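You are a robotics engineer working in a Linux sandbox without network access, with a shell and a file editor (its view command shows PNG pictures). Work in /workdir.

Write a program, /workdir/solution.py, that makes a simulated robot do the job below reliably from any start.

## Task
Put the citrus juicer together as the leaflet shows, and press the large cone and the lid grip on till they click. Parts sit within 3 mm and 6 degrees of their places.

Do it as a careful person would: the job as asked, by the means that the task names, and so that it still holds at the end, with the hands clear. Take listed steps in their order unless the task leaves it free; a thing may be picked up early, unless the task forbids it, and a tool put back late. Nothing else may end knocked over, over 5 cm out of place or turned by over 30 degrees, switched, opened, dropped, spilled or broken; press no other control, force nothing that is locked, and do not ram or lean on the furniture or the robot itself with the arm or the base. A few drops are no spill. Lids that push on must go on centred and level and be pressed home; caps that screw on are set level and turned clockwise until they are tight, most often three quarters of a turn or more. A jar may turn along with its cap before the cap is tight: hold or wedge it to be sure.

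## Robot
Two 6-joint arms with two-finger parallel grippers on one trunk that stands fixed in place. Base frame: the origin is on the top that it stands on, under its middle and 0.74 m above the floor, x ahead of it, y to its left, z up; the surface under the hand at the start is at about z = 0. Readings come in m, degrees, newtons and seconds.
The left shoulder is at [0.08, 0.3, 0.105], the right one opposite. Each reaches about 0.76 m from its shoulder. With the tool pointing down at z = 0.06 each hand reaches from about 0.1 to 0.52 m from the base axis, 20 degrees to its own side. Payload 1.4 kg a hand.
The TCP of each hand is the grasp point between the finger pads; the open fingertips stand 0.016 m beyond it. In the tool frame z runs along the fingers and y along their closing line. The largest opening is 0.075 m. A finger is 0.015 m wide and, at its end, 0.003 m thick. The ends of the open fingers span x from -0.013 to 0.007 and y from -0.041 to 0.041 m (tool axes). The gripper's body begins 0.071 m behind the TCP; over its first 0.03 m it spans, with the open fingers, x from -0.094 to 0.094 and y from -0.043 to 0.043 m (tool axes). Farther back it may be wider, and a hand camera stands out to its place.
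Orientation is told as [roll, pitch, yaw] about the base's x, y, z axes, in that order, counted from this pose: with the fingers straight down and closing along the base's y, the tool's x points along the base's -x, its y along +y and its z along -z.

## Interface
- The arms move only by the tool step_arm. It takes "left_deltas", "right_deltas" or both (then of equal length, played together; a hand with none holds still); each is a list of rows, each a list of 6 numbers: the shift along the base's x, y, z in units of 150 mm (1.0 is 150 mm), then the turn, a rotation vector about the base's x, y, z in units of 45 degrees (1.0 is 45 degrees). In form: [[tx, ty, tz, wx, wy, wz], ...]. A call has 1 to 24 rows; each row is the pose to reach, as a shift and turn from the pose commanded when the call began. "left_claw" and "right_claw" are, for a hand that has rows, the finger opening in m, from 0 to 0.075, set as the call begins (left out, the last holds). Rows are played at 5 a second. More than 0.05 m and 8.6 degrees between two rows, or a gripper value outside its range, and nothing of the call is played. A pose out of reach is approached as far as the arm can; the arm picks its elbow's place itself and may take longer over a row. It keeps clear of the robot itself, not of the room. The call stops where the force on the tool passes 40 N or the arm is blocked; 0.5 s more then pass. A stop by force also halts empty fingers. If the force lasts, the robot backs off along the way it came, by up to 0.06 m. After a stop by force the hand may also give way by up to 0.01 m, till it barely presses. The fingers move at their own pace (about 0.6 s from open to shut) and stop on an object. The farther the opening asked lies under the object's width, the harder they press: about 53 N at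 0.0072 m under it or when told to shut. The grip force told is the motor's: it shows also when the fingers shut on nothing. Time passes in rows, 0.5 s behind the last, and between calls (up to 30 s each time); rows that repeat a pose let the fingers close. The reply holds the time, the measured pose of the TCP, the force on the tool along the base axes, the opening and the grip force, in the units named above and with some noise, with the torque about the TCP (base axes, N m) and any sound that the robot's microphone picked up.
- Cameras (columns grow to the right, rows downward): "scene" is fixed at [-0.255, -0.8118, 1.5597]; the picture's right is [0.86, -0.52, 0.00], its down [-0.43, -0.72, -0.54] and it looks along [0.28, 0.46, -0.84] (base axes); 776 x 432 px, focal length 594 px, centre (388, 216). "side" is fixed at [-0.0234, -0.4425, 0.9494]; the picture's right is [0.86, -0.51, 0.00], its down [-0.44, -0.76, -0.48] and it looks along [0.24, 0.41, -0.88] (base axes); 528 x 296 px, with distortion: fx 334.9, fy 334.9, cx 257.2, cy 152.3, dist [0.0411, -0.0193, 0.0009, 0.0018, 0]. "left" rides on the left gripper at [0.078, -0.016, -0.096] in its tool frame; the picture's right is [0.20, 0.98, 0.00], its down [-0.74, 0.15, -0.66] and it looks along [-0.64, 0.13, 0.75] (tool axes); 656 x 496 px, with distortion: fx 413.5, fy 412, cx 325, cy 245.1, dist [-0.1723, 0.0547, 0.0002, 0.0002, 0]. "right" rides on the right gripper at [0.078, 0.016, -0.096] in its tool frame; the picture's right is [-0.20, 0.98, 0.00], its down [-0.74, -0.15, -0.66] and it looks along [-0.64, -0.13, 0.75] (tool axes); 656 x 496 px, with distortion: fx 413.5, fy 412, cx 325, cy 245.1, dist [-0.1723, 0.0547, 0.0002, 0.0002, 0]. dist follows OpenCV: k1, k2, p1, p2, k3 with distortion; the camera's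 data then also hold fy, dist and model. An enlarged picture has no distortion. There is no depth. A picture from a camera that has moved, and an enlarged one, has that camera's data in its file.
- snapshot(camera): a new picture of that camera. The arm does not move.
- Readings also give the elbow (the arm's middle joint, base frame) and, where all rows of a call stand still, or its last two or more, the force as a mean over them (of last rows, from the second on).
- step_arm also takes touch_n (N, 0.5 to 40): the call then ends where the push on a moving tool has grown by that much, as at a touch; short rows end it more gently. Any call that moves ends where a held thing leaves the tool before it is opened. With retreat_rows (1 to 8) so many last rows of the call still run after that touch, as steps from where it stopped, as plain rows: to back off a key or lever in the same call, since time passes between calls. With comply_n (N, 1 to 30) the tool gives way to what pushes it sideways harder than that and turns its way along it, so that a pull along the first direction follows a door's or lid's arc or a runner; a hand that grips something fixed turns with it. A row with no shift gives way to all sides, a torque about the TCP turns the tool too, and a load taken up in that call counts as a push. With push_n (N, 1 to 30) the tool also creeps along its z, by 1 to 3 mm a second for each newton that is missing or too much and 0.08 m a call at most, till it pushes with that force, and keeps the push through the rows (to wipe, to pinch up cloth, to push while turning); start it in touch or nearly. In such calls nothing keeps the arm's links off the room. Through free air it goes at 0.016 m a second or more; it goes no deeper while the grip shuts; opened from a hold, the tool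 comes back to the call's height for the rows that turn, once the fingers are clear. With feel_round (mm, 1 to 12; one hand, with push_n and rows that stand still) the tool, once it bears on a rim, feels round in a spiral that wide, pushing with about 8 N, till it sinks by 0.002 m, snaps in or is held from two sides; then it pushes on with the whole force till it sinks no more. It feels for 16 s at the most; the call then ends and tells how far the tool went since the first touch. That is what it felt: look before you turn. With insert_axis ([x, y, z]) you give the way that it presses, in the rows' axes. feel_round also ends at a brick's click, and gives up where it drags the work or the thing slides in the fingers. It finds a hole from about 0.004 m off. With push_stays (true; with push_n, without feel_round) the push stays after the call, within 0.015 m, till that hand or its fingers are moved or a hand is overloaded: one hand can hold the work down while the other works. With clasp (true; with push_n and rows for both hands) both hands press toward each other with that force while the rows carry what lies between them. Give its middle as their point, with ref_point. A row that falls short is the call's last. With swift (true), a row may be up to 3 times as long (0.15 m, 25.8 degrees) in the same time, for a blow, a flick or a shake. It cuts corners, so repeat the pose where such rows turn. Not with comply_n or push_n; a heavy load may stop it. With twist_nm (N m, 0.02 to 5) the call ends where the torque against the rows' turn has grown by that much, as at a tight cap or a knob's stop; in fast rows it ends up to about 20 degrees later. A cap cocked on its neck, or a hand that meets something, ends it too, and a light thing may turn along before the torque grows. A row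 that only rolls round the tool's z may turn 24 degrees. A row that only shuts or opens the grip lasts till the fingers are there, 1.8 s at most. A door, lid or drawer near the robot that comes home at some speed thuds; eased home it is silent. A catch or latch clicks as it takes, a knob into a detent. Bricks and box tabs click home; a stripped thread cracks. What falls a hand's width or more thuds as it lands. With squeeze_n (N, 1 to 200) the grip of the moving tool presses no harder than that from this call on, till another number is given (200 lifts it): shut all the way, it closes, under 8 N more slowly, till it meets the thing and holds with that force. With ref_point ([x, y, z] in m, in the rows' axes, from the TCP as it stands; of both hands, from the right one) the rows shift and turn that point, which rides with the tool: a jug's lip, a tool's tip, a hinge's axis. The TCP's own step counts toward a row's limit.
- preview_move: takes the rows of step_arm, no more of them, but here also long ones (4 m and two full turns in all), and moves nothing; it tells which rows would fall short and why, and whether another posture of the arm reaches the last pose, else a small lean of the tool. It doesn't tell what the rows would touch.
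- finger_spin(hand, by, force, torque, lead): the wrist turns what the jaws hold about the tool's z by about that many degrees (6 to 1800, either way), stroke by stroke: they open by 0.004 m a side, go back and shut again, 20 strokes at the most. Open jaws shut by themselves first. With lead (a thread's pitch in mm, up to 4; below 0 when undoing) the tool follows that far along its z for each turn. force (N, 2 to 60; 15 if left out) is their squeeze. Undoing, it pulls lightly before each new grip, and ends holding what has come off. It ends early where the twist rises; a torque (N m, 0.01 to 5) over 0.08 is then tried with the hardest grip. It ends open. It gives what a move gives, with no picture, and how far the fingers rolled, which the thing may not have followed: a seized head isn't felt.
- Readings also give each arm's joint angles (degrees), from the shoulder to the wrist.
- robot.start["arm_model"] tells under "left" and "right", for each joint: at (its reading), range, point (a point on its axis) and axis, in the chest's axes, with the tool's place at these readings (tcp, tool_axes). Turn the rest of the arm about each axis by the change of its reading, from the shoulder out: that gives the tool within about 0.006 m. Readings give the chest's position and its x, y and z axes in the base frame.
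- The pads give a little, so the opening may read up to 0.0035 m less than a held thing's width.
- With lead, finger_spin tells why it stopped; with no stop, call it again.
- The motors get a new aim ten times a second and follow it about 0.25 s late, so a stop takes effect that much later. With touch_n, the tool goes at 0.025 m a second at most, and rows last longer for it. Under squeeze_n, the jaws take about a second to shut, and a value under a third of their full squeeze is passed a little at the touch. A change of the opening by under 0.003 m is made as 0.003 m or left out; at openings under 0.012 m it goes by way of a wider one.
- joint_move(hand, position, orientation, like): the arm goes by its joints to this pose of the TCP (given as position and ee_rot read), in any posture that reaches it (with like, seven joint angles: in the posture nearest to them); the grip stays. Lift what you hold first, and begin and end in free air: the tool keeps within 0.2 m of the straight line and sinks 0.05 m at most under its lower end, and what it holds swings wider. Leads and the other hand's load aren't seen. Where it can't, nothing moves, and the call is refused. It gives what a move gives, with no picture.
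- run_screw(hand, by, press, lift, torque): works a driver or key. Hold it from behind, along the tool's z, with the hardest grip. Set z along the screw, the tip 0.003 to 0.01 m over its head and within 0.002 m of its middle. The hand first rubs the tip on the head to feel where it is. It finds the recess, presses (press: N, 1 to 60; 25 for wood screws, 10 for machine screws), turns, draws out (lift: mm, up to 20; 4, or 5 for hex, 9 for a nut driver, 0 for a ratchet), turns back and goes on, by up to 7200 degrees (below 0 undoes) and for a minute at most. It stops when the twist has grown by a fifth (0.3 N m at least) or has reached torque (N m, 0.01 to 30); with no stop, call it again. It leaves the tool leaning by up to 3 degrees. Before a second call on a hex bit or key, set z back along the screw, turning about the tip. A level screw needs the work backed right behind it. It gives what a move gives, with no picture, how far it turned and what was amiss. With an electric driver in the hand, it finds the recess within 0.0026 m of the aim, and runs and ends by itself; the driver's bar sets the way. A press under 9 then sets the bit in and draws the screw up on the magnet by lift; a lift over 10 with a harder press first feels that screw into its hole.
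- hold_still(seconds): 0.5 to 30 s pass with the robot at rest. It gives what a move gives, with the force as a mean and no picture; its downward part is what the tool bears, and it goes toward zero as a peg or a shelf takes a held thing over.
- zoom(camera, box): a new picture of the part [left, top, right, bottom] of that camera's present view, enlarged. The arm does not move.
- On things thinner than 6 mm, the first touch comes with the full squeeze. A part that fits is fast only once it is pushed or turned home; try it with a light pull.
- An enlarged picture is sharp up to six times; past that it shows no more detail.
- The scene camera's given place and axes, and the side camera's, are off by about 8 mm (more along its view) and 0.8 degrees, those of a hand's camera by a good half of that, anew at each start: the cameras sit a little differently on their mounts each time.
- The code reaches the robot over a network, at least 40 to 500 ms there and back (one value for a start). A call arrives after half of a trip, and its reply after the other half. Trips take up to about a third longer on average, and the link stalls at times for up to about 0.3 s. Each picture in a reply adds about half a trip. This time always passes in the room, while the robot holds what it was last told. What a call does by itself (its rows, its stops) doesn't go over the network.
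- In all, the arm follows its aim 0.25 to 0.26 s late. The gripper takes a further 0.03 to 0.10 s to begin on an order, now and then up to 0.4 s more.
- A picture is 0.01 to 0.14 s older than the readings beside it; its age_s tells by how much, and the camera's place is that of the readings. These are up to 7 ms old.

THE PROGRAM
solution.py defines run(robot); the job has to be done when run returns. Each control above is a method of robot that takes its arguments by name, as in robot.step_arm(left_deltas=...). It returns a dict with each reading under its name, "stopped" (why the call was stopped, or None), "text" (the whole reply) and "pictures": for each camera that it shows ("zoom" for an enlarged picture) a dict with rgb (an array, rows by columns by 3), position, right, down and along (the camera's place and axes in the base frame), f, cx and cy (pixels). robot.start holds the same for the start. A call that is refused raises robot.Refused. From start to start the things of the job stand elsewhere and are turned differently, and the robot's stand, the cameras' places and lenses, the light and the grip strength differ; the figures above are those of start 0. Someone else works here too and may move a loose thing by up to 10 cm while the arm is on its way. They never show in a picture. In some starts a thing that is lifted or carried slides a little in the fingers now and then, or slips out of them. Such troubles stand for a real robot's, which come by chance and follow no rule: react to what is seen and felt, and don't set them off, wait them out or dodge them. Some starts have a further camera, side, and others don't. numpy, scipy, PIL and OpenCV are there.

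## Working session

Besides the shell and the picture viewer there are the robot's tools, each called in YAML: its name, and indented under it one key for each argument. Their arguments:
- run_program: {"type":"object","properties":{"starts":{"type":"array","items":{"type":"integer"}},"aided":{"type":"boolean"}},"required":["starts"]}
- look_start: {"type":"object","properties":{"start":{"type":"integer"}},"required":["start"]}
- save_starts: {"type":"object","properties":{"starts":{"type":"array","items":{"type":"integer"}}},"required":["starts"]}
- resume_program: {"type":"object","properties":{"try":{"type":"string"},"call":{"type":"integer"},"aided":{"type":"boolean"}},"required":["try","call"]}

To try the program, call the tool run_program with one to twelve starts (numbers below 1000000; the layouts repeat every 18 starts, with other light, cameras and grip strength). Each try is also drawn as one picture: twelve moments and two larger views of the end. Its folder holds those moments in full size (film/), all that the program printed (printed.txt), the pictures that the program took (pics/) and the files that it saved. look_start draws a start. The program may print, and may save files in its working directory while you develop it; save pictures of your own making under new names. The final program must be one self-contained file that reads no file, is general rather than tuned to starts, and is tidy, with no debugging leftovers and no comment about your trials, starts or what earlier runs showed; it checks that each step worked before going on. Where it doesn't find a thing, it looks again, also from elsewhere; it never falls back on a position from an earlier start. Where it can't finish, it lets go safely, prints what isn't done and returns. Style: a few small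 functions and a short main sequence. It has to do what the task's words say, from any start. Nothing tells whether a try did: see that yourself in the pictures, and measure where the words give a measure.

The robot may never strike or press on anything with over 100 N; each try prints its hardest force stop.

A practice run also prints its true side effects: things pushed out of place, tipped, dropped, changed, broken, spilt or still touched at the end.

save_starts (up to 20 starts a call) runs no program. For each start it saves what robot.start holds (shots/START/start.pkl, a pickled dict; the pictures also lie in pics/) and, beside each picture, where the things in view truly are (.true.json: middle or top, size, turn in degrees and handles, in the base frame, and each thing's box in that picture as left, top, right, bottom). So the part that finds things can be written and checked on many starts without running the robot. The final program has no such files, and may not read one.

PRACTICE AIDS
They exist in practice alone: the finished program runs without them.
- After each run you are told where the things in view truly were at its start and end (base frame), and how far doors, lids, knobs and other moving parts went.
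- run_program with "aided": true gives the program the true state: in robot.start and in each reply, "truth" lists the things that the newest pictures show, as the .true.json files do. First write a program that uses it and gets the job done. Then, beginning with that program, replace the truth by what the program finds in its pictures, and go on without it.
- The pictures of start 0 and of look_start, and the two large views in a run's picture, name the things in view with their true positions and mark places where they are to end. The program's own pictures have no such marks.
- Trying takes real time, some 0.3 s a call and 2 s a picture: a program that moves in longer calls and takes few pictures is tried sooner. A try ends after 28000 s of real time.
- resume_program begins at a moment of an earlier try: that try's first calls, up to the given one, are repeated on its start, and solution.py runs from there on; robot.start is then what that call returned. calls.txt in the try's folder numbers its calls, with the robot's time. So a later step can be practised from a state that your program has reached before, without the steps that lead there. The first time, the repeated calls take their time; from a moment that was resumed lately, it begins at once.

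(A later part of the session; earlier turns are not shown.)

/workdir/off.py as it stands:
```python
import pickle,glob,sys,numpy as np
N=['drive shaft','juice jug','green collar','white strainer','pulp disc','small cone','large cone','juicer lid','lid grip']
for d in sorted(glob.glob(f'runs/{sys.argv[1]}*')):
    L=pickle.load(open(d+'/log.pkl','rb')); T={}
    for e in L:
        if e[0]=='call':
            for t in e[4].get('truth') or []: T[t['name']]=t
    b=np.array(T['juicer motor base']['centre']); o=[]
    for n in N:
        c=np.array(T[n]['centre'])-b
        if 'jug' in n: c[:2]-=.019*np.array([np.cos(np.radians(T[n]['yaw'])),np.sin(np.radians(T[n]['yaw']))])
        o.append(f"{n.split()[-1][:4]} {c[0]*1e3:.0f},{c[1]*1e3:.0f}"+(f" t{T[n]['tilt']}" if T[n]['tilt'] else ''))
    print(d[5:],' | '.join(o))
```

run_program:
  starts: [174,175,176,177,178,179,180,181,183,184,185,189]
  aided: true

```text
start 174: the program ran to its end; ended at 1061 s after 545 calls; force stops 0; side effects: none; picture: runs/030_start174/film.png
truly, at the start (base frame, m): juicer motor base middle [0.337, -0.003, 0.038], turned -7.0 degrees; drive shaft middle [0.255, 0.16, 0.062], turned -90.0 degrees; juice jug middle [0.272, 0.327, 0.051], turned -145.0 degrees; green collar middle [0.33, 0.125, 0.015], turned -168.0 degrees; white strainer middle [0.297, -0.355, 0.028], turned -90.0 degrees; pulp disc middle [0.465, 0.19, 0.017], turned -90.0 degrees; small cone middle [0.151, -0.118, 0.023], turned -153.0 degrees; juicer lid middle [0.445, -0.21, 0.045], turned -90.0 degrees; large cone middle [0.484, 0.307, 0.037], turned 11.0 degrees; lid grip middle [0.325, -0.219, 0.019], turned -13.0 degrees; blue drying board middle [0.375, 0.28, 0.017], turned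 -90.0 degrees; blue drying board middle [0.375, -0.28, 0.004], turned -90.0 degrees; red napkin middle [0.308, -0.572, 0.021], its own corners [[0.313, -0.552, 0.001], [0.404, -0.596, 0.002], [0.371, -0.49, 0.001], [0.207, -0.534, 0.001]], 33% lying open; juicer leaflet middle [0.665, -0.027, 0.133], turned -88.0 degrees
truly, at the end (base frame, m): juicer motor base middle [0.337, -0.003, 0.038], turned -7.0 degrees; juice jug middle [0.32, 0.006, 0.098], turned 156.0 degrees; white strainer middle [0.337, -0.002, 0.14], turned -30.0 degrees; pulp disc middle [0.336, -0.001, 0.132], turned -117.0 degrees; small cone middle [0.336, -0.002, 0.163], turned -125.0 degrees; juicer lid middle [0.336, -0.002, 0.19], turned -61.0 degrees; large cone middle [0.336, -0.002, 0.172], turned -40.0 degrees; lid grip middle [0.336, -0.002, 0.225], turned 22.0 degrees; blue drying board middle [0.375, 0.28, 0.017], turned -90.0 degrees; blue drying board middle [0.375, -0.28, 0.004], turned -90.0 degrees; red napkin middle [0.308, -0.572, 0.021], its own corners [[0.313, -0.552, 0.001], [0.404, -0.596, 0.002], [0.371, -0.49, 0.001], [0.207, -0.534, 0.001]], 33% lying open
calls 545 t 1060.8 cpu 188

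start 175: the program ran to its end; ended at 1085 s after 539 calls; force stops 0; side effects: none; picture: runs/030_start175/film.png
truly, at the start (base frame, m): juicer motor base middle [0.43, 0.009, 0.038], turned -177.0 degrees; drive shaft middle [0.251, 0.165, 0.062], turned -90.0 degrees; juice jug middle [0.289, 0.381, 0.051], turned 33.0 degrees; green collar middle [0.296, 0.187, 0.015], turned -82.0 degrees; white strainer middle [0.284, -0.345, 0.028], turned -92.0 degrees; pulp disc middle [0.461, 0.193, 0.017], turned -90.0 degrees; small cone middle [0.121, -0.13, 0.023], turned -23.0 degrees; juicer lid middle [0.437, -0.205, 0.045], turned -92.0 degrees; large cone middle [0.51, 0.344, 0.037], turned 155.0 degrees; lid grip middle [0.449, -0.437, 0.019], turned -76.0 degrees; blue drying board middle [0.371, 0.284, 0.017], turned -90.0 degrees; blue drying board middle [0.364, -0.273, 0.004], turned -92.0 degrees; red napkin middle [0.308, -0.572, 0.021], its own corners [[0.313, -0.552, 0.001], [0.404, -0.596, 0.002], [0.371, -0.49, 0.001], [0.207, -0.534, 0.001]], 33% lying open; juicer leaflet middle [0.652, 0.045, 0.133], turned -90.0 degrees
truly, at the end (base frame, m): juicer motor base middle [0.43, 0.009, 0.038], turned -177.0 degrees; drive shaft middle [0.431, 0.008, 0.109], turned -118.0 degrees; juice jug middle [0.449, 0.003, 0.098], turned -14.0 degrees; green collar middle [0.431, 0.008, 0.109], turned -114.0 degrees; white strainer middle [0.431, 0.008, 0.14], turned -46.0 degrees; pulp disc middle [0.431, 0.008, 0.132], turned -110.0 degrees; small cone middle [0.431, 0.007, 0.163], turned 62.0 degrees; juicer lid middle [0.43, 0.007, 0.19], turned -59.0 degrees; large cone middle [0.431, 0.007, 0.172], turned 114.0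 degrees; lid grip middle [0.43, 0.007, 0.225], turned -15.0 degrees; blue drying board middle [0.364, -0.273, 0.004], turned -92.0 degrees; blue drying board middle [0.371, 0.284, 0.017], turned -90.0 degrees; red napkin middle [0.308, -0.572, 0.021], its own corners [[0.313, -0.552, 0.001], [0.404, -0.596, 0.002], [0.371, -0.49, 0.001], [0.207, -0.534, 0.001]], 33% lying open
calls 539 t 1085.1 cpu 192

start 176: the program ran to its end; ended at 1080 s after 519 calls; force stops 0; side effects: none; picture: runs/030_start176/film.png
truly, at the start (base frame, m): juicer motor base middle [0.326, 0.215, 0.038], turned 4.0 degrees; drive shaft middle [0.244, 0.369, 0.062], turned -85.0 degrees; juice jug middle [0.228, 0.595, 0.051], turned 127.0 degrees; green collar middle [0.349, 0.356, 0.015], turned -132.0 degrees; white strainer middle [0.278, -0.158, 0.028], turned -90.0 degrees; pulp disc middle [0.451, 0.418, 0.017], turned -85.0 degrees; small cone middle [0.221, 0.076, 0.031], turned -116.0 degrees; juicer lid middle [0.425, -0.013, 0.045], turned -90.0 degrees; large cone middle [0.408, 0.629, 0.037], turned -73.0 degrees; lid grip middle [0.499, -0.174, 0.019], turned -96.0 degrees; red napkin middle [0.308, -0.372, 0.021], its own corners [[0.313, -0.352, 0.001], [0.404, -0.396, 0.002], [0.371, -0.29, 0.001], [0.207, -0.334, 0.001]], 33% lying open; blue drying board middle [0.353, 0.499, 0.017], turned -85.0 degrees; blue drying board middle [0.355, -0.083, 0.004], turned -90.0 degrees; juicer leaflet middle [0.654, 0.223, 0.133], turned -92.0 degrees
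truly, at the end (base frame, m): juicer motor base middle [0.326, 0.215, 0.038], turned 4.0 degrees; drive shaft middle [0.326, 0.214, 0.109], turned -115.0 degrees; juice jug middle [0.34, 0.227, 0.098], turned 44.0 degrees; green collar middle [0.326, 0.214, 0.109], turned -79.0 degrees; white strainer middle [0.326, 0.214, 0.14], turned -53.0 degrees; pulp disc middle [0.326, 0.214, 0.132], turned -108.0 degrees; small cone middle [0.326, 0.213, 0.163], turned -52.0 degrees; juicer lid middle [0.326, 0.214, 0.19], turned -67.0 degrees; large cone middle [0.326, 0.213, 0.172], turned -124.0 degrees; lid grip middle [0.326, 0.214, 0.225], turned -73.0 degrees; red napkin middle [0.308, -0.372, 0.021], its own corners [[0.313, -0.352, 0.001], [0.404, -0.396, 0.002], [0.371, -0.29, 0.001], [0.207, -0.334, 0.001]], 33% lying open; blue drying board middle [0.353, 0.499, 0.017], turned -85.0 degrees; blue drying board middle [0.355, -0.083, 0.004], turned -90.0 degrees; juicer leaflet middle [0.654, 0.223, 0.133], turned -92.0 degrees
calls 519 t 1080.2 cpu 186

start 177: the program ran to its end; ended at 1163 s after 542 calls; force stops 0; side effects: none; picture: runs/030_start177/film.png
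truly, at the start (base frame, m): juicer motor base middle [0.384, 0.007, 0.038], turned -21.0 degrees; drive shaft middle [0.253, 0.173, 0.062], turned -87.0 degrees; juice jug middle [0.224, 0.389, 0.051], turned 97.0 degrees; green collar middle [0.332, 0.198, 0.015], turned 7.0 degrees; white strainer middle [0.294, -0.362, 0.028], turned -89.0 degrees; pulp disc middle [0.461, 0.216, 0.017], turned -87.0 degrees; small cone middle [0.106, -0.137, 0.023], turned -118.0 degrees; juicer lid middle [0.439, -0.214, 0.045], turned -89.0 degrees; large cone middle [0.499, 0.42, 0.037], turned 111.0 degrees; lid grip middle [0.452, -0.348, 0.019], turned 39.0 degrees; blue drying board middle [0.37, -0.286, 0.004], turned -89.0 degrees; blue drying board middle [0.365, 0.3, 0.017], turned -87.0 degrees; red napkin middle [0.308, -0.572, 0.021], its own corners [[0.313, -0.552, 0.001], [0.404, -0.596, 0.002], [0.371, -0.49, 0.001], [0.207, -0.534, 0.001]], 33% lying open; juicer leaflet middle [0.674, 0.064, 0.133], turned -89.0 degrees
truly, at the end (base frame, m): juicer motor base middle [0.384, 0.007, 0.038], turned -21.0 degrees; drive shaft middle [0.384, 0.007, 0.109], turned -78.0 degrees; juice jug middle [0.403, 0.009, 0.098], turned 5.0 degrees; green collar middle [0.384, 0.007, 0.109], turned -26.0 degrees; white strainer middle [0.384, 0.007, 0.14], turned -46.0 degrees; pulp disc middle [0.383, 0.008, 0.132], turned -121.0 degrees; small cone middle [0.383, 0.007, 0.163], turned -78.0 degrees; juicer lid middle [0.384, 0.008, 0.19], turned -62.0 degrees; large cone middle [0.383, 0.007, 0.172], turned 49.0 degrees; lid grip middle [0.384, 0.008, 0.225], turned 92.0 degrees; blue drying board middle [0.365, 0.3, 0.017], turned -87.0 degrees; blue drying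 board middle [0.37, -0.286, 0.004], turned -89.0 degrees; red napkin middle [0.308, -0.572, 0.021], its own corners [[0.313, -0.552, 0.001], [0.404, -0.596, 0.002], [0.371, -0.49, 0.001], [0.207, -0.534, 0.001]], 33% lying open
the strainer is not where it was; trying again
calls 542 t 1162.8 cpu 208

start 178: the program ran to its end; ended at 1315 s after 583 calls; force stops 0; side effects: none; picture: runs/030_start178/film.png
truly, at the start (base frame, m): juicer motor base middle [0.385, 0.097, 0.038], turned -1.0 degrees; drive shaft middle [0.257, 0.276, 0.062], turned -89.0 degrees; juice jug middle [0.21, 0.475, 0.051], turned -51.0 degrees; green collar middle [0.324, 0.284, 0.015], turned -167.0 degrees; white strainer middle [0.263, -0.27, 0.028], turned 180.0 degrees; pulp disc middle [0.444, 0.313, 0.017], turned -136.0 degrees; small cone middle [0.232, -0.07, 0.031], turned 46.0 degrees; juicer lid middle [0.445, -0.11, 0.045], turned -90.0 degrees; large cone middle [0.527, 0.48, 0.037], turned -119.0 degrees; lid grip middle [0.494, -0.304, 0.019], turned 116.0 degrees; blue drying board middle [0.375, 0.398, 0.017], turned -89.0 degrees; blue drying board middle [0.375, -0.18, 0.004], turned -90.0 degrees; red napkin middle [0.308, -0.472, 0.021], its own corners [[0.313, -0.452, 0.001], [0.404, -0.496, 0.002], [0.371, -0.39, 0.001], [0.207, -0.434, 0.001]], 33% lying open; juicer leaflet middle [0.665, 0.123, 0.133], turned -93.0 degrees
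truly, at the end (base frame, m): juicer motor base middle [0.385, 0.097, 0.038], turned -1.0 degrees; drive shaft middle [0.384, 0.098, 0.109], turned -124.0 degrees; juice jug middle [0.37, 0.085, 0.098], turned -138.0 degrees; green collar middle [0.384, 0.097, 0.109], turned 161.0 degrees; white strainer middle [0.384, 0.098, 0.14], turned -164.0 degrees; pulp disc middle [0.383, 0.098, 0.132], turned -162.0 degrees; small cone middle [0.384, 0.098, 0.163], turned 117.0 degrees; juicer lid middle [0.383, 0.098, 0.19], turned -74.0 degrees; large cone middle [0.384, 0.098, 0.172], turned -178.0 degrees; lid grip middle [0.383, 0.098, 0.225], turned 162.0 degrees; red napkin middle [0.308, -0.472, 0.021], its own corners [[0.313, -0.452, 0.001], [0.404, -0.496, 0.002], [0.371, -0.39, 0.001], [0.207, -0.434, 0.001]], 33% lying open; blue drying board middle [0.375, 0.398, 0.017], turned -89.0 degrees; blue drying board middle [0.375, -0.18, 0.004], turned -90.0 degrees
a pose is out of reach; trying again
calls 583 t 1314.5 cpu 226

start 179: the program ran to its end; ended at 1212 s after 572 calls; force stops 0; side effects: none; picture: runs/030_start179/film.png
truly, at the start (base frame, m): juicer motor base middle [0.404, 0.005, 0.038], turned -107.0 degrees; drive shaft middle [0.23, 0.185, 0.062], turned -95.0 degrees; juice jug middle [0.29, 0.37, 0.051], turned 85.0 degrees; green collar middle [0.308, 0.204, 0.015], turned 123.0 degrees; white strainer middle [0.253, -0.377, 0.028], turned -89.0 degrees; pulp disc middle [0.442, 0.198, 0.017], turned -95.0 degrees; small cone middle [0.14, -0.147, 0.023], turned -23.0 degrees; juicer lid middle [0.445, -0.21, 0.045], turned -90.0 degrees; large cone middle [0.422, 0.309, 0.037], turned -101.0 degrees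; lid grip middle [0.499, -0.354, 0.019], turned 148.0 degrees; blue drying board middle [0.36, 0.295, 0.017], turned -95.0 degrees; blue drying board middle [0.375, -0.28, 0.004], turned -90.0 degrees; red napkin middle [0.308, -0.572, 0.021], its own corners [[0.313, -0.552, 0.001], [0.404, -0.596, 0.002], [0.371, -0.49, 0.001], [0.207, -0.534, 0.001]], 33% lying open; juicer leaflet middle [0.66, 0.03, 0.133], turned -91.0 degrees
truly, at the end (base frame, m): juicer motor base middle [0.404, 0.005, 0.038], turned -107.0 degrees; drive shaft middle [0.403, 0.004, 0.109], turned -107.0 degrees; juice jug middle [0.419, 0.016, 0.098], turned 38.0 degrees; green collar middle [0.403, 0.005, 0.109], turned 109.0 degrees; white strainer middle [0.403, 0.005, 0.14], turned -19.0 degrees; pulp disc middle [0.402, 0.005, 0.132], turned -117.0 degrees; small cone middle [0.402, 0.004, 0.163], turned 12.0 degrees; juicer lid middle [0.402, 0.004, 0.19], turned -65.0 degrees; large cone middle [0.402, 0.004, 0.172], turned -149.0 degrees; lid grip middle [0.402, 0.004, 0.225], turned -173.0 degrees; blue drying board middle [0.36, 0.295, 0.017], turned -95.0 degrees; blue drying board middle [0.375, -0.28, 0.004], turned -90.0 degrees; red napkin middle [0.308, -0.572, 0.021], its own corners [[0.313, -0.552, 0.001], [0.404, -0.596, 0.002], [0.371, -0.49, 0.001], [0.207, -0.534, 0.001]], 33% lying open
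the jug is not where it was; trying again
calls 572 t 1211.6 cpu 209

start 180: the program ran to its end; ended at 821 s after 364 calls; force stops 0; side effects: none; picture: runs/030_start180/film.png
truly, at the start (base frame, m): juicer motor base middle [0.399, -0.002, 0.038], turned -80.0 degrees; drive shaft middle [0.255, 0.159, 0.062], turned -85.0 degrees; juice jug middle [0.249, 0.348, 0.051], turned -111.0 degrees; green collar middle [0.325, 0.186, 0.015], turned 65.0 degrees; white strainer middle [0.297, -0.355, 0.028], turned -90.0 degrees; pulp disc middle [0.468, 0.221, 0.017], turned 10.0 degrees; small cone middle [0.202, -0.181, 0.03], turned 148.0 degrees; juicer lid middle [0.445, -0.21, 0.045], turned -90.0 degrees; large cone middle [0.418, 0.401, 0.037], turned -66.0 degrees; lid grip middle [0.445, -0.342, 0.019], turned -15.0 degrees; blue drying board middle [0.365, 0.288, 0.017], turned -85.0 degrees; blue drying board middle [0.375, -0.28, 0.004], turned -90.0 degrees; red napkin middle [0.308, -0.572, 0.021], its own corners [[0.313, -0.552, 0.001], [0.404, -0.596, 0.002], [0.371, -0.49, 0.001], [0.207, -0.534, 0.001]], 33% lying open; juicer leaflet middle [0.669, -0.011, 0.133], turned -90.0 degrees
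truly, at the end (base frame, m): juicer motor base middle [0.399, -0.002, 0.038], turned -80.0 degrees; drive shaft middle [0.399, -0.002, 0.109], turned -81.0 degrees; juice jug middle [0.379, 0.002, 0.098], turned 169.0 degrees; green collar middle [0.398, -0.002, 0.109], turned 46.0 degrees; white strainer middle [0.398, -0.002, 0.14], turned -35.0 degrees; pulp disc middle [0.398, -0.002, 0.132], turned -24.0 degrees; small cone middle [0.136, -0.202, 0.023], turned -177.0 degrees; juicer lid middle [0.445, -0.21, 0.045], turned -90.0 degrees; large cone middle [0.418, 0.401, 0.037], turned -66.0 degrees; lid grip middle [0.445, -0.342, 0.019], turned -15.0 degrees; blue drying board middle [0.365, 0.288, 0.017], turned -85.0 degrees; blue drying board middle [0.375, -0.28, 0.004], turned -90.0 degrees; red napkin middle [0.308, -0.572, 0.021], its own corners [[0.313, -0.552, 0.001], [0.404, -0.596, 0.002], [0.371, -0.49, 0.001], [0.207, -0.534, 0.001]], 33% lying open
the small cone is not where it was; trying again
a pose is out of reach; trying again
a pose is out of reach; trying again
a pose is out of reach; trying again
a pose is out of reach; trying again
a pose is out of reach; trying again
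a pose is out of reach; trying again
giving up. Not in place: small cone, large cone, lid, lid grip
calls 364 t 821.1 cpu 180

start 181: the program ran to its end; ended at 1294 s after 560 calls; force stops 0; side effects: none; picture: runs/030_start181/film.png
truly, at the start (base frame, m): juicer motor base middle [0.395, 0.005, 0.038], turned -96.0 degrees; drive shaft middle [0.254, 0.17, 0.062], turned -89.0 degrees; juice jug middle [0.247, 0.408, 0.051], turned -62.0 degrees; green collar middle [0.336, 0.231, 0.015], turned 12.0 degrees; white strainer middle [0.293, -0.342, 0.028], turned -90.0 degrees; pulp disc middle [0.439, 0.161, 0.017], turned 177.0 degrees; small cone middle [0.216, -0.173, 0.031], turned -147.0 degrees; juicer lid middle [0.44, -0.196, 0.045], turned -90.0 degrees; large cone middle [0.415, 0.349, 0.037], turned -130.0 degrees; lid grip middle [0.528, -0.453, 0.016], turned 1.0 degrees; blue drying board middle [0.372, 0.292, 0.017], turned -89.0 degrees; blue drying board middle [0.371, -0.266, 0.004], turned -90.0 degrees; red napkin middle [0.308, -0.572, 0.021], its own corners [[0.313, -0.552, 0.001], [0.404, -0.596, 0.002], [0.371, -0.49, 0.001], [0.207, -0.534, 0.001]], 33% lying open; juicer leaflet middle [0.665, -0.033, 0.133], turned -93.0 degrees
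truly, at the end (base frame, m): juicer motor base middle [0.395, 0.005, 0.038], turned -96.0 degrees; juice jug middle [0.388, -0.012, 0.098], turned -113.0 degrees; green collar middle [0.395, 0.005, 0.109], turned 0.0 degrees; white strainer middle [0.395, 0.005, 0.14], turned -22.0 degrees; pulp disc middle [0.395, 0.004, 0.132], turned 160.0 degrees; small cone middle [0.394, 0.004, 0.163], turned -100.0 degrees; juicer lid middle [0.394, 0.006, 0.19], turned -67.0 degrees; large cone middle [0.394, 0.004, 0.172], turned -173.0 degrees; lid grip middle [0.394, 0.006, 0.225], turned 65.0 degrees; blue drying board middle [0.372, 0.292, 0.017], turned -89.0 degrees; blue drying board middle [0.371, -0.266, 0.004], turned -90.0 degrees; red napkin middle [0.308, -0.572, 0.021], its own corners [[0.313, -0.552, 0.001], [0.404, -0.596, 0.002], [0.371, -0.49, 0.001], [0.207, -0.534, 0.001]], 33% lying open
calls 560 t 1293.9 cpu 262

start 183: the program ran to its end; ended at 1099 s after 497 calls; force stops 0; side effects: none; picture: runs/030_start183/film.png
truly, at the start (base frame, m): juicer motor base middle [0.332, -0.038, 0.038], turned -100.0 degrees; drive shaft middle [0.18, 0.141, 0.062], turned -94.0 degrees; juice jug middle [0.24, 0.361, 0.051], turned -16.0 degrees; green collar middle [0.275, 0.19, 0.015], turned -138.0 degrees; white strainer middle [0.228, -0.41, 0.028], turned -91.0 degrees; pulp disc middle [0.384, 0.167, 0.017], turned 83.0 degrees; small cone middle [0.15, -0.197, 0.031], turned -19.0 degrees; juicer lid middle [0.379, -0.268, 0.045], turned -91.0 degrees; large cone middle [0.495, 0.325, 0.034], turned 78.0 degrees; lid grip middle [0.437, -0.414, 0.019], turned 98.0 degrees; blue drying board middle [0.308,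 0.252, 0.017], turned -94.0 degrees; blue drying board middle [0.307, -0.336, 0.004], turned -91.0 degrees; juicer leaflet middle [0.612, -0.014, 0.133], turned -89.0 degrees; red napkin middle [0.258, -0.622, 0.021], its own corners [[0.263, -0.602, 0.001], [0.354, -0.646, 0.002], [0.321, -0.54, 0.001], [0.157, -0.584, 0.001]], 33% lying open
truly, at the end (base frame, m): juicer motor base middle [0.332, -0.038, 0.038], turned -100.0 degrees; drive shaft middle [0.331, -0.038, 0.109], turned -104.0 degrees; juice jug middle [0.322, -0.055, 0.098], turned -120.0 degrees; green collar middle [0.331, -0.039, 0.109], turned -162.0 degrees; white strainer middle [0.331, -0.039, 0.14], turned -29.0 degrees; pulp disc middle [0.33, -0.038, 0.132], turned 58.0 degrees; small cone middle [0.331, -0.038, 0.163], turned 15.0 degrees; juicer lid middle [0.33, -0.039, 0.19], turned -57.0 degrees; large cone middle [0.331, -0.038, 0.172], turned 33.0 degrees; lid grip middle [0.33, -0.039, 0.225], turned 155.0 degrees; blue drying board middle [0.307, -0.336, 0.004], turned -91.0 degrees; blue drying board middle [0.308, 0.252, 0.017], turned -94.0 degrees; red napkin middle [0.258, -0.622, 0.021], its own corners [[0.263, -0.602, 0.001], [0.354, -0.646, 0.002], [0.321, -0.54, 0.001], [0.157, -0.584, 0.001]], 33% lying open
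calls 497 t 1099.2 cpu 189

start 184: the program ran to its end; ended at 1272 s after 640 calls; force stops 0; side effects: none; picture: runs/030_start184/film.png
truly, at the start (base frame, m): juicer motor base middle [0.364, -0.011, 0.038], turned -85.0 degrees; drive shaft middle [0.233, 0.163, 0.062], turned -93.0 degrees; juice jug middle [0.269, 0.397, 0.051], turned -24.0 degrees; green collar middle [0.316, 0.2, 0.015], turned 11.0 degrees; white strainer middle [0.297, -0.355, 0.028], turned -90.0 degrees; pulp disc middle [0.445, 0.182, 0.017], turned -93.0 degrees; small cone middle [0.192, -0.147, 0.028], turned -143.0 degrees; juicer lid middle [0.445, -0.21, 0.045], turned -90.0 degrees; large cone middle [0.504, 0.304, 0.037], turned 8.0 degrees; lid grip middle [0.554, -0.381, 0.015], turned 113.0 degrees; blue drying board middle [0.36, 0.277, 0.017], turned -93.0 degrees; blue drying board middle [0.375, -0.28, 0.004], turned -90.0 degrees; red napkin middle [0.308, -0.572, 0.021], its own corners [[0.313, -0.552, 0.001], [0.404, -0.596, 0.002], [0.371, -0.49, 0.001], [0.207, -0.534, 0.001]], 33% lying open; juicer leaflet middle [0.653, -0.013, 0.133], turned -90.0 degrees
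truly, at the end (base frame, m): juicer motor base middle [0.364, -0.011, 0.038], turned -85.0 degrees; drive shaft middle [0.365, -0.011, 0.109], turned -141.0 degrees; juice jug middle [0.36, -0.029, 0.098], turned -107.0 degrees; green collar middle [0.365, -0.011, 0.109], turned -13.0 degrees; white strainer middle [0.365, -0.011, 0.14], turned -54.0 degrees; pulp disc middle [0.365, -0.012, 0.132], turned -130.0 degrees; small cone middle [0.365, -0.011, 0.163], turned 159.0 degrees; juicer lid middle [0.365, -0.011, 0.19], turned -67.0 degrees; large cone middle [0.365, -0.011, 0.172], turned -38.0 degrees; lid grip middle [0.365, -0.011, 0.225], turned 170.0 degrees; blue drying board middle [0.36, 0.277, 0.017], turned -93.0 degrees; blue drying board middle [0.375, -0.28, 0.004], turned -90.0 degrees; red napkin middle [0.308, -0.572, 0.021], its own corners [[0.313, -0.552, 0.001], [0.404, -0.596, 0.002], [0.371, -0.49, 0.001], [0.207, -0.534, 0.001]], 33% lying open
the pulp disc is not where it was; trying again
calls 640 t 1271.9 cpu 214

start 185: the program ran to its end; ended at 1459 s after 640 calls; force stops 0; side effects: none; picture: runs/030_start185/film.png
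truly, at the start (base frame, m): juicer motor base middle [0.409, 0.009, 0.038], turned 179.0 degrees; drive shaft middle [0.255, 0.16, 0.062], turned -90.0 degrees; juice jug middle [0.249, 0.368, 0.051], turned 121.0 degrees; green collar middle [0.345, 0.137, 0.015], turned 111.0 degrees; white strainer middle [0.287, -0.338, 0.028], turned -89.0 degrees; pulp disc middle [0.465, 0.19, 0.017], turned -90.0 degrees; small cone middle [0.148, -0.134, 0.023], turned 88.0 degrees; juicer lid middle [0.432, -0.19, 0.045], turned -89.0 degrees; large cone middle [0.558, 0.294, 0.034], turned 105.0 degrees; lid grip middle [0.448, -0.466, 0.011], turned 165.0 degrees; blue drying board middle [0.375, 0.28, 0.017], turned -90.0 degrees; blue drying board middle [0.364, -0.261, 0.004], turned -89.0 degrees; red napkin middle [0.308, -0.572, 0.021], its own corners [[0.313, -0.552, 0.001], [0.404, -0.596, 0.002], [0.371, -0.49, 0.001], [0.207, -0.534, 0.001]], 33% lying open; juicer leaflet middle [0.669, 0.004, 0.133], turned -88.0 degrees
truly, at the end (base frame, m): juicer motor base middle [0.409, 0.009, 0.038], turned 179.0 degrees; drive shaft middle [0.408, 0.008, 0.109], turned -62.0 degrees; juice jug middle [0.421, 0.022, 0.098], turned 44.0 degrees; green collar middle [0.408, 0.008, 0.109], turned 125.0 degrees; white strainer middle [0.408, 0.008, 0.14], turned -28.0 degrees; pulp disc middle [0.408, 0.007, 0.132], turned -124.0 degrees; small cone middle [0.408, 0.007, 0.163], turned 118.0 degrees; juicer lid middle [0.407, 0.008, 0.19], turned -61.0 degrees; large cone middle [0.408, 0.007, 0.172], turned 56.0 degrees; lid grip middle [0.407, 0.008, 0.225], turned 42.0 degrees; blue drying board middle [0.364, -0.261, 0.004], turned -89.0 degrees; blue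 drying board middle [0.375, 0.28, 0.017], turned -90.0 degrees; red napkin middle [0.308, -0.572, 0.021], its own corners [[0.313, -0.552, 0.001], [0.404, -0.596, 0.002], [0.371, -0.49, 0.001], [0.207, -0.534, 0.001]], 33% lying open
the lid grip is not where it was; trying again
the lid grip is not where it was; trying again
the lid grip is not where it was; trying again
calls 640 t 1459.1 cpu 453

start 189: the program ran to its end; ended at 1200 s after 558 calls; force stops 0; side effects: none; picture: runs/030_start189/film.png
truly, at the start (base frame, m): juicer motor base middle [0.444, 0.066, 0.038], turned -84.0 degrees; drive shaft middle [0.24, 0.216, 0.062], turned -86.0 degrees; juice jug middle [0.286, 0.427, 0.051], turned -6.0 degrees; green collar middle [0.344, 0.215, 0.015], turned 68.0 degrees; white strainer middle [0.297, -0.305, 0.028], turned -90.0 degrees; pulp disc middle [0.447, 0.259, 0.017], turned -86.0 degrees; small cone middle [0.126, -0.093, 0.023], turned -147.0 degrees; juicer lid middle [0.445, -0.16, 0.045], turned -90.0 degrees; large cone middle [0.473, 0.377, 0.037], turned 81.0 degrees; lid grip middle [0.562, -0.282, 0.015], turned -105.0 degrees; blue drying board middle [0.352, 0.343, 0.017], turned -86.0 degrees; blue drying board middle [0.375, -0.23, 0.004], turned -90.0 degrees; red napkin middle [0.308, -0.522, 0.021], its own corners [[0.313, -0.502, 0.001], [0.404, -0.546, 0.002], [0.371, -0.44, 0.001], [0.207, -0.484, 0.001]], 33% lying open; juicer leaflet middle [0.676, 0.092, 0.133], turned -91.0 degrees
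truly, at the end (base frame, m): juicer motor base middle [0.444, 0.066, 0.038], turned -84.0 degrees; drive shaft middle [0.444, 0.067, 0.109], turned -146.0 degrees; juice jug middle [0.451, 0.048, 0.098], turned -72.0 degrees; green collar middle [0.444, 0.067, 0.109], turned 44.0 degrees; white strainer middle [0.444, 0.067, 0.14], turned -51.0 degrees; pulp disc middle [0.443, 0.067, 0.132], turned -119.0 degrees; small cone middle [0.444, 0.067, 0.163], turned -83.0 degrees; juicer lid middle [0.443, 0.066, 0.19], turned -81.0 degrees; large cone middle [0.444, 0.067, 0.172], turned 36.0 degrees; lid grip middle [0.443, 0.066, 0.225], turned -158.0 degrees; blue drying board middle [0.352, 0.343, 0.017], turned -86.0 degrees; red napkin middle [0.308, -0.522, 0.021], its own corners [[0.313, -0.502, 0.001], [0.404, -0.546, 0.002], [0.371, -0.44, 0.001], [0.207, -0.484, 0.001]], 33% lying open; blue drying board middle [0.375, -0.23, 0.004], turned -90.0 degrees
calls 558 t 1199.7 cpu 304
```

```bash
cd /workdir; python off.py 030 | cut -c1-200; cat > t51.py <<'E'
import re,glob,numpy as np,collections,sys
R=collections.defaultdict(list)
for d in sorted(glob.glob(f'runs/{sys.argv[1]}*')):
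    last=None
    for l in open(d+'/out.txt'):
        m=re.match(r'\s+p\d+ (\w) ([a-z ]+): ok .* true \[(.*?)\] est \[(.*?)\]',l)
        if m: last=(m[2],np.array(m[3].split(),float)[:2],np.array(m[4].split(),float))
        if l.startswith('== release') and 'base' in l and last: R[last[0]].append(np.r_[last[1],last[2],last[2]-last[1]])
for k,v in R.items():
    v=np.array(v); print(f'{k:10}',len(v),'true',v[:,:2].mean(0).round(2),v[:,:2].std(0).round(2),'est',v[:,2:4].mean(0).round(2),v[:,2:4].std(0).round(2),'err',v[:,4:].mean(0).round(2),v[:,4:].std(0).round(2))
E
python t51.py 030; awk '/== plan pulp disc/{f=1} f&&/== seek/{g=1} g' runs/030_start180/out.txt | cut -c1-170 | head -70
```

```text
030_start174 shaf 0,1 t1 | jug 0,1 | coll 0,1 | stra 0,1 | disc -1,2 | cone -1,1 | cone -1,1 | lid -1,1 | grip -1,1
030_start175 shaf 1,-1 t1 | jug 1,-1 | coll 1,-1 | stra 1,-1 | disc 1,-1 | cone 1,-2 | cone 1,-2 | lid 0,-2 | grip 0,-2
030_start176 shaf 0,-1 t1 | jug 0,-1 | coll 0,-1 | stra 0,-1 | disc 0,-1 | cone 0,-2 | cone 0,-2 | lid 0,-1 | grip 0,-1
030_start177 shaf 0,0 t1 | jug 0,0 | coll 0,0 | stra 0,0 | disc -1,1 | cone -1,0 | cone -1,0 | lid 0,1 | grip 0,1
030_start178 shaf -1,1 t1 | jug -1,1 | coll -1,0 | stra -1,1 | disc -2,1 | cone -1,1 | cone -1,1 | lid -2,1 | grip -2,1
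030_start179 shaf -1,-1 t1 | jug 0,-1 | coll -1,0 | stra -1,0 | disc -2,0 | cone -2,-1 | cone -2,-1 | lid -2,-1 | grip -2,-1
030_start180 shaf 0,0 | jug -1,0 | coll -1,0 | stra -1,0 | disc -1,0 | cone -263,-200 | cone 19,403 | lid 46,-208 | grip 46,-340
030_start181 shaf 0,0 | jug 0,0 | coll 0,0 | stra 0,0 | disc 0,-1 | cone -1,-1 | cone -1,-1 | lid -1,1 | grip -1,1
030_start183 shaf -1,0 | jug -1,-1 | coll -1,-1 | stra -1,-1 | disc -2,0 | cone -1,0 | cone -1,0 | lid -2,-1 | grip -2,-1
030_start184 shaf 1,0 | jug 2,0 | coll 1,0 | stra 1,0 | disc 1,-1 | cone 1,0 | cone 1,0 | lid 1,0 | grip 1,0
030_start185 shaf -1,-1 t1 | jug -2,-0 | coll -1,-1 | stra -1,-1 | disc -1,-2 | cone -1,-2 | cone -1,-2 | lid -2,-1 | grip -2,-1
030_start189 shaf 0,1 t1 | jug 1,0 | coll 0,1 | stra 0,1 | disc -1,1 | cone 0,1 | cone 0,1 | lid -1,0 | grip -1,0
shaft      12 true [-0.33 -0.08] [0.62 0.49] est [-0.02 -0.02] [0.32 0.16] err [0.32 0.06] [0.41 0.37]
jug        12 true [-0.49 -0.12] [0.66 0.49] est [0.14 0.23] [1.1 0.7] err [0.63 0.36] [0.88 0.75]
collar     12 true [-0.58  0.  ] [0.49 0.41] est [-0.28 -0.1 ] [0.41 0.39] err [ 0.31 -0.1 ] [0.44 0.43]
strainer   12 true [-0.42 -0.08] [0.64 0.64] est [-0.23 -0.02] [0.45 0.45] err [0.19 0.07] [0.65 0.55]
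pulp disc  12 true [-0.58  0.33] [0.86 0.62] est [0.24 0.1 ] [0.59 0.5 ] err [ 0.82 -0.23] [0.47 0.6 ]
small cone 11 true [-0.45 -0.18] [1.08 0.72] est [0.08 0.  ] [0.67 0.6 ] err [0.54 0.18] [0.78 0.89]
large cone 11 true [-0.64 -0.45] [0.98 1.16] est [ 0.25 -0.16] [0.59 0.67] err [0.88 0.29] [0.63 0.72]
lid        11 true [-0.45 -0.09] [1.08 0.9 ] est [ 0.25 -0.06] [0.75 0.46] err [0.7  0.03] [0.56 0.63]
lid grip   11 true [-0.91 -0.18] [1.   1.03] est [0.05 0.03] [0.7  0.43] err [0.96 0.21] [0.74 0.79]
== seek  
== examine  small cone
#307 t629 r n13 [ 318.8 -276.5  269.7] F [-2  2 -3] w 74.7  
#308 t632 r n13 [ 289.8 -378.3  288.7] F [2 0 2] w 74.7  
#309 t636 l n14 [ 224.5 -111.1  215.4] F [-1  4 -3] w 52.3  
#310 t639 l n13 [ 179.  -139.4  134.3] F [ 0 -2  0] w 52.3  
#311 t641 l n6 [ 179.4 -139.4  134.3] F [ 0  2 -1] w 75.0  
   p122 l small cone: ok 0.80 n198 inn [0. 0. 0.] 0.0 sd 100.3 err [-6.4  0.9  1.1] tilt 16.4/16
   detect left small cone False 0.8
== plan small cone right tilt 22.2 to None
== pick right small cone 
#313 t652 l n24 [204.8 103.7 296.8] F [ 0 -1 -1] w 75.0  
#314 t657 l n23 [288.5 384.  297.7] F [-1 -1 -1] w 75.0  
#315 t662 r n24 [ 264.2 -259.9  180.4] F [ 2 -1  2] w 50.8  
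#316 t668 r n24 [ 200.1 -183.1   92. ] F [0 0 1] w 50.8  
!! SETBACK the small cone is not where it was
== seek  
   detect left small cone False False
   p125 r small cone: ok 0.85 n204 inn [0. 0. 0.] 0.0 sd 100.3 err [-8.1  1.7  1.2] tilt 1.4/0
   detect right small cone False 0.85
== examine  small cone
#320 t676 r n24 [ 278.3 -286.8  206.3] F [-1  1 -3] w 50.8  
#321 t681 r n24 [ 289.5 -378.2  288.6] F [-1  0 -1] w 50.8  
#322 t683 r n6 [ 289.7 -378.   288.5] F [-1  0 -2] w 74.7  
#323 t689 l n24 [321.8  70.6 255.2] F [0 0 1] w 75.0  
#324 t695 l n24 [ 115.5 -128.1  116.6] F [0 0 0] w 75.0  
   p126 l small cone: ok 0.74 n204 inn [0. 0. 0.] 0.0 sd 100.3 err [-5.9 -0.4  1.5] tilt 1.0/0
   detect left small cone False 0.74
== plan small cone left tilt 30.9 to None
== pick left small cone 
#326 t703 l n11 [ 128.3 -194.3   82.9] F [ 0 -1  1] w 51.0  
   p127 l small cone: ok 0.73 n202 inn [0.2 0.  0.2] 0.4 sd 3.3 err [-5.9 -0.   2.6] tilt 1.1/0
#328 t706 l n8 [ 127.9 -196.9   73.2] F [ 0 -2  0] w 51.0  
   p128 l small cone: ok 0.73 n199 inn [-1.  -0.  -0.7] 0.1 sd 1.8 err [-6.3  0.   2.6] tilt 1.2/0
#330 t708 l n11 [ 129.2 -196.9   37. ] F [0 1 2] w 51.0  ["left hand out of reach, approached as far as the arm can: row 7 (row 7: the arm would meet the robot's body; sh
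!! SETBACK a pose is out of reach
== seek  
== examine  small cone
#331 t712 l n12 [ 118.7 -129.1  104.2] F [-1 -2  1] w 51.0  
#332 t714 l n7 [ 118.8 -126.8   98.6] F [ 0 -1  2] w 75.0  
   p129 l small cone: ok 0.72 n202 inn [0. 0. 0.] 0.0 sd 100.3 err [-4.7 -0.3  1.4] tilt 0.9/0
   detect left small cone False 0.72
== plan small cone left tilt 35.9 to None
== pick left small cone 
#334 t721 l n11 [ 128.2 -178.8   71.2] F [ 0  6 -1] w 51.0  ["left hand out of reach, approached as far as the arm can: row 6 (row 6: the arm would meet the robot's body;
!! SETBACK a pose is out of reach
== seek  
== examine  small cone
#335 t726 l n18 [ 147.  -157.8  126.8] F [ 2 -5  2] w 51.0  
#336 t728 l n7 [ 147.2 -162.6  130.5] F [0 3 0] w 75.0  
   p130 l small cone: ok 0.70 n209 inn [0. 0. 0.] 0.0 sd 100.3 err [-8.   1.3  2.6] tilt 0.6/0
   detect left small cone False 0.7
== plan small cone left tilt 30.1 to None
== pick left small cone 
#338 t738 l n19 [112.5  23.2 283.7] F [ 0  2 -2] w 51.0  
#339 t743 l n18 [ 126.  -203.3   83.9] F [0 0 1] w 51.0  
   p131 l small cone: ok 0.73 n182 inn [-0.4  0.6  1.4] 0.8 sd 3.2 err [-7.6  0.8  3.4] tilt 0.8/0
#341 t745 l n8 [ 126.5 -206.1   75.5] F [ 0 -3  2] w 51.0  
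#342 t748 l n8 [ 126.3 -203.9   72.8] F [-1  0  0] w 51.0  
#343 t750 l n7 [ 126.1 -202.5   71.1] F [ 0  2 -1] w 51.0  
#344 t752 l n7 [ 126.3 -200.6   68.8] F [ 0  3 -1] w 51.0  
#345 t754 l n7 [ 126.1 -198.7   67.3] F [ 0  3 -1] w 51.0  
#346 t756 l n8 [ 127.2 -201.9   70.1] F [1 3 0] w 51.0  
   p132 l small cone: ok 0.75 n201 inn [-0.5 -0.   0.6] 0.4 sd 1.5 err [-7.7  0.6  3.3] tilt 0.8/0
#348 t758 l n11 [ 129.3 -204.    62.2] F [-1  1  1] w 51.0  ["left hand out of reach, approached as far as the arm can: row 4 (row 4: the arm would meet the robot's body;
!! SETBACK a pose is out of reach
== seek  
== examine  small cone
#349 t764 l n17 [ 89.   50.8 281.1] F [ 0 -2  3] w 51.0  
#350 t768 l n17 [ 108.4 -113.7  151.8] F [ 0  4 -2] w 51.0  
```

```bash
cd /workdir && ls && wc -l src/*.py && cat mk.sh
```

```text
a.txt
at.sh
b.txt
cal.pkl
dev.py
devfoot.py
e1.py
e2.py
e3.py
e4.py
e5.py
e6.py
ed.py
finger.pkl
finger2.pkl
fr.py
fr2.py
gaps.py
hand.py
kin.py
lg.sh
mk.sh
mont.py
mv.py
off.py
off2.py
part.sh
pics
rel.pkl
runs
shapes0.py
shots
show.py
sm.py
solution.py
src
src_old1
src_old2
src_old3
src_old4
src_old5
src_old6
src_old7
src_old8
st1.py
start0
t1.py
t10.py
t11.py
t12.py
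t13.py
t14.py
t15.py
t16.py
t17.py
t18.py
t19.py
t2.py
t20.py
t21.py
t3.py
t30.py
t31.py
t32.py
t32a.txt
t32b.txt
t33.py
t34.py
t35.py
t36.py
t37.py
t38.py
t39.py
t4.py
t40.py
t41.py
t42.py
t43.py
t44.py
t45.py
t46.py
t47.py
t48.py
t49.py
t5.py
t50.py
t51.py
t6.py
t7.py
t8.py
t9.py
tints.pkl
tr.py
u.py
v
vis.py
x1.py
x2.py
x3.py
x4.py
x5.py
  238 src/a_geometry.py
   70 src/b_parts.py
  180 src/c_vision.py
  206 src/d_belief.py
  218 src/e_arm.py
  284 src/f_plan.py
  184 src/g_search.py
  297 src/h_job.py
 1677 total
#!/bin/sh
# mk.sh [final]: build solution.py from src/
cd /workdir; cat src/[a-h]_*.py > solution.py; [ "$1" = final ] || cat devfoot.py $1 >> solution.py; python -m pyflakes solution.py 2>/dev/null | head; python -c "import ast;ast.parse(open('solution.py').read())"
```

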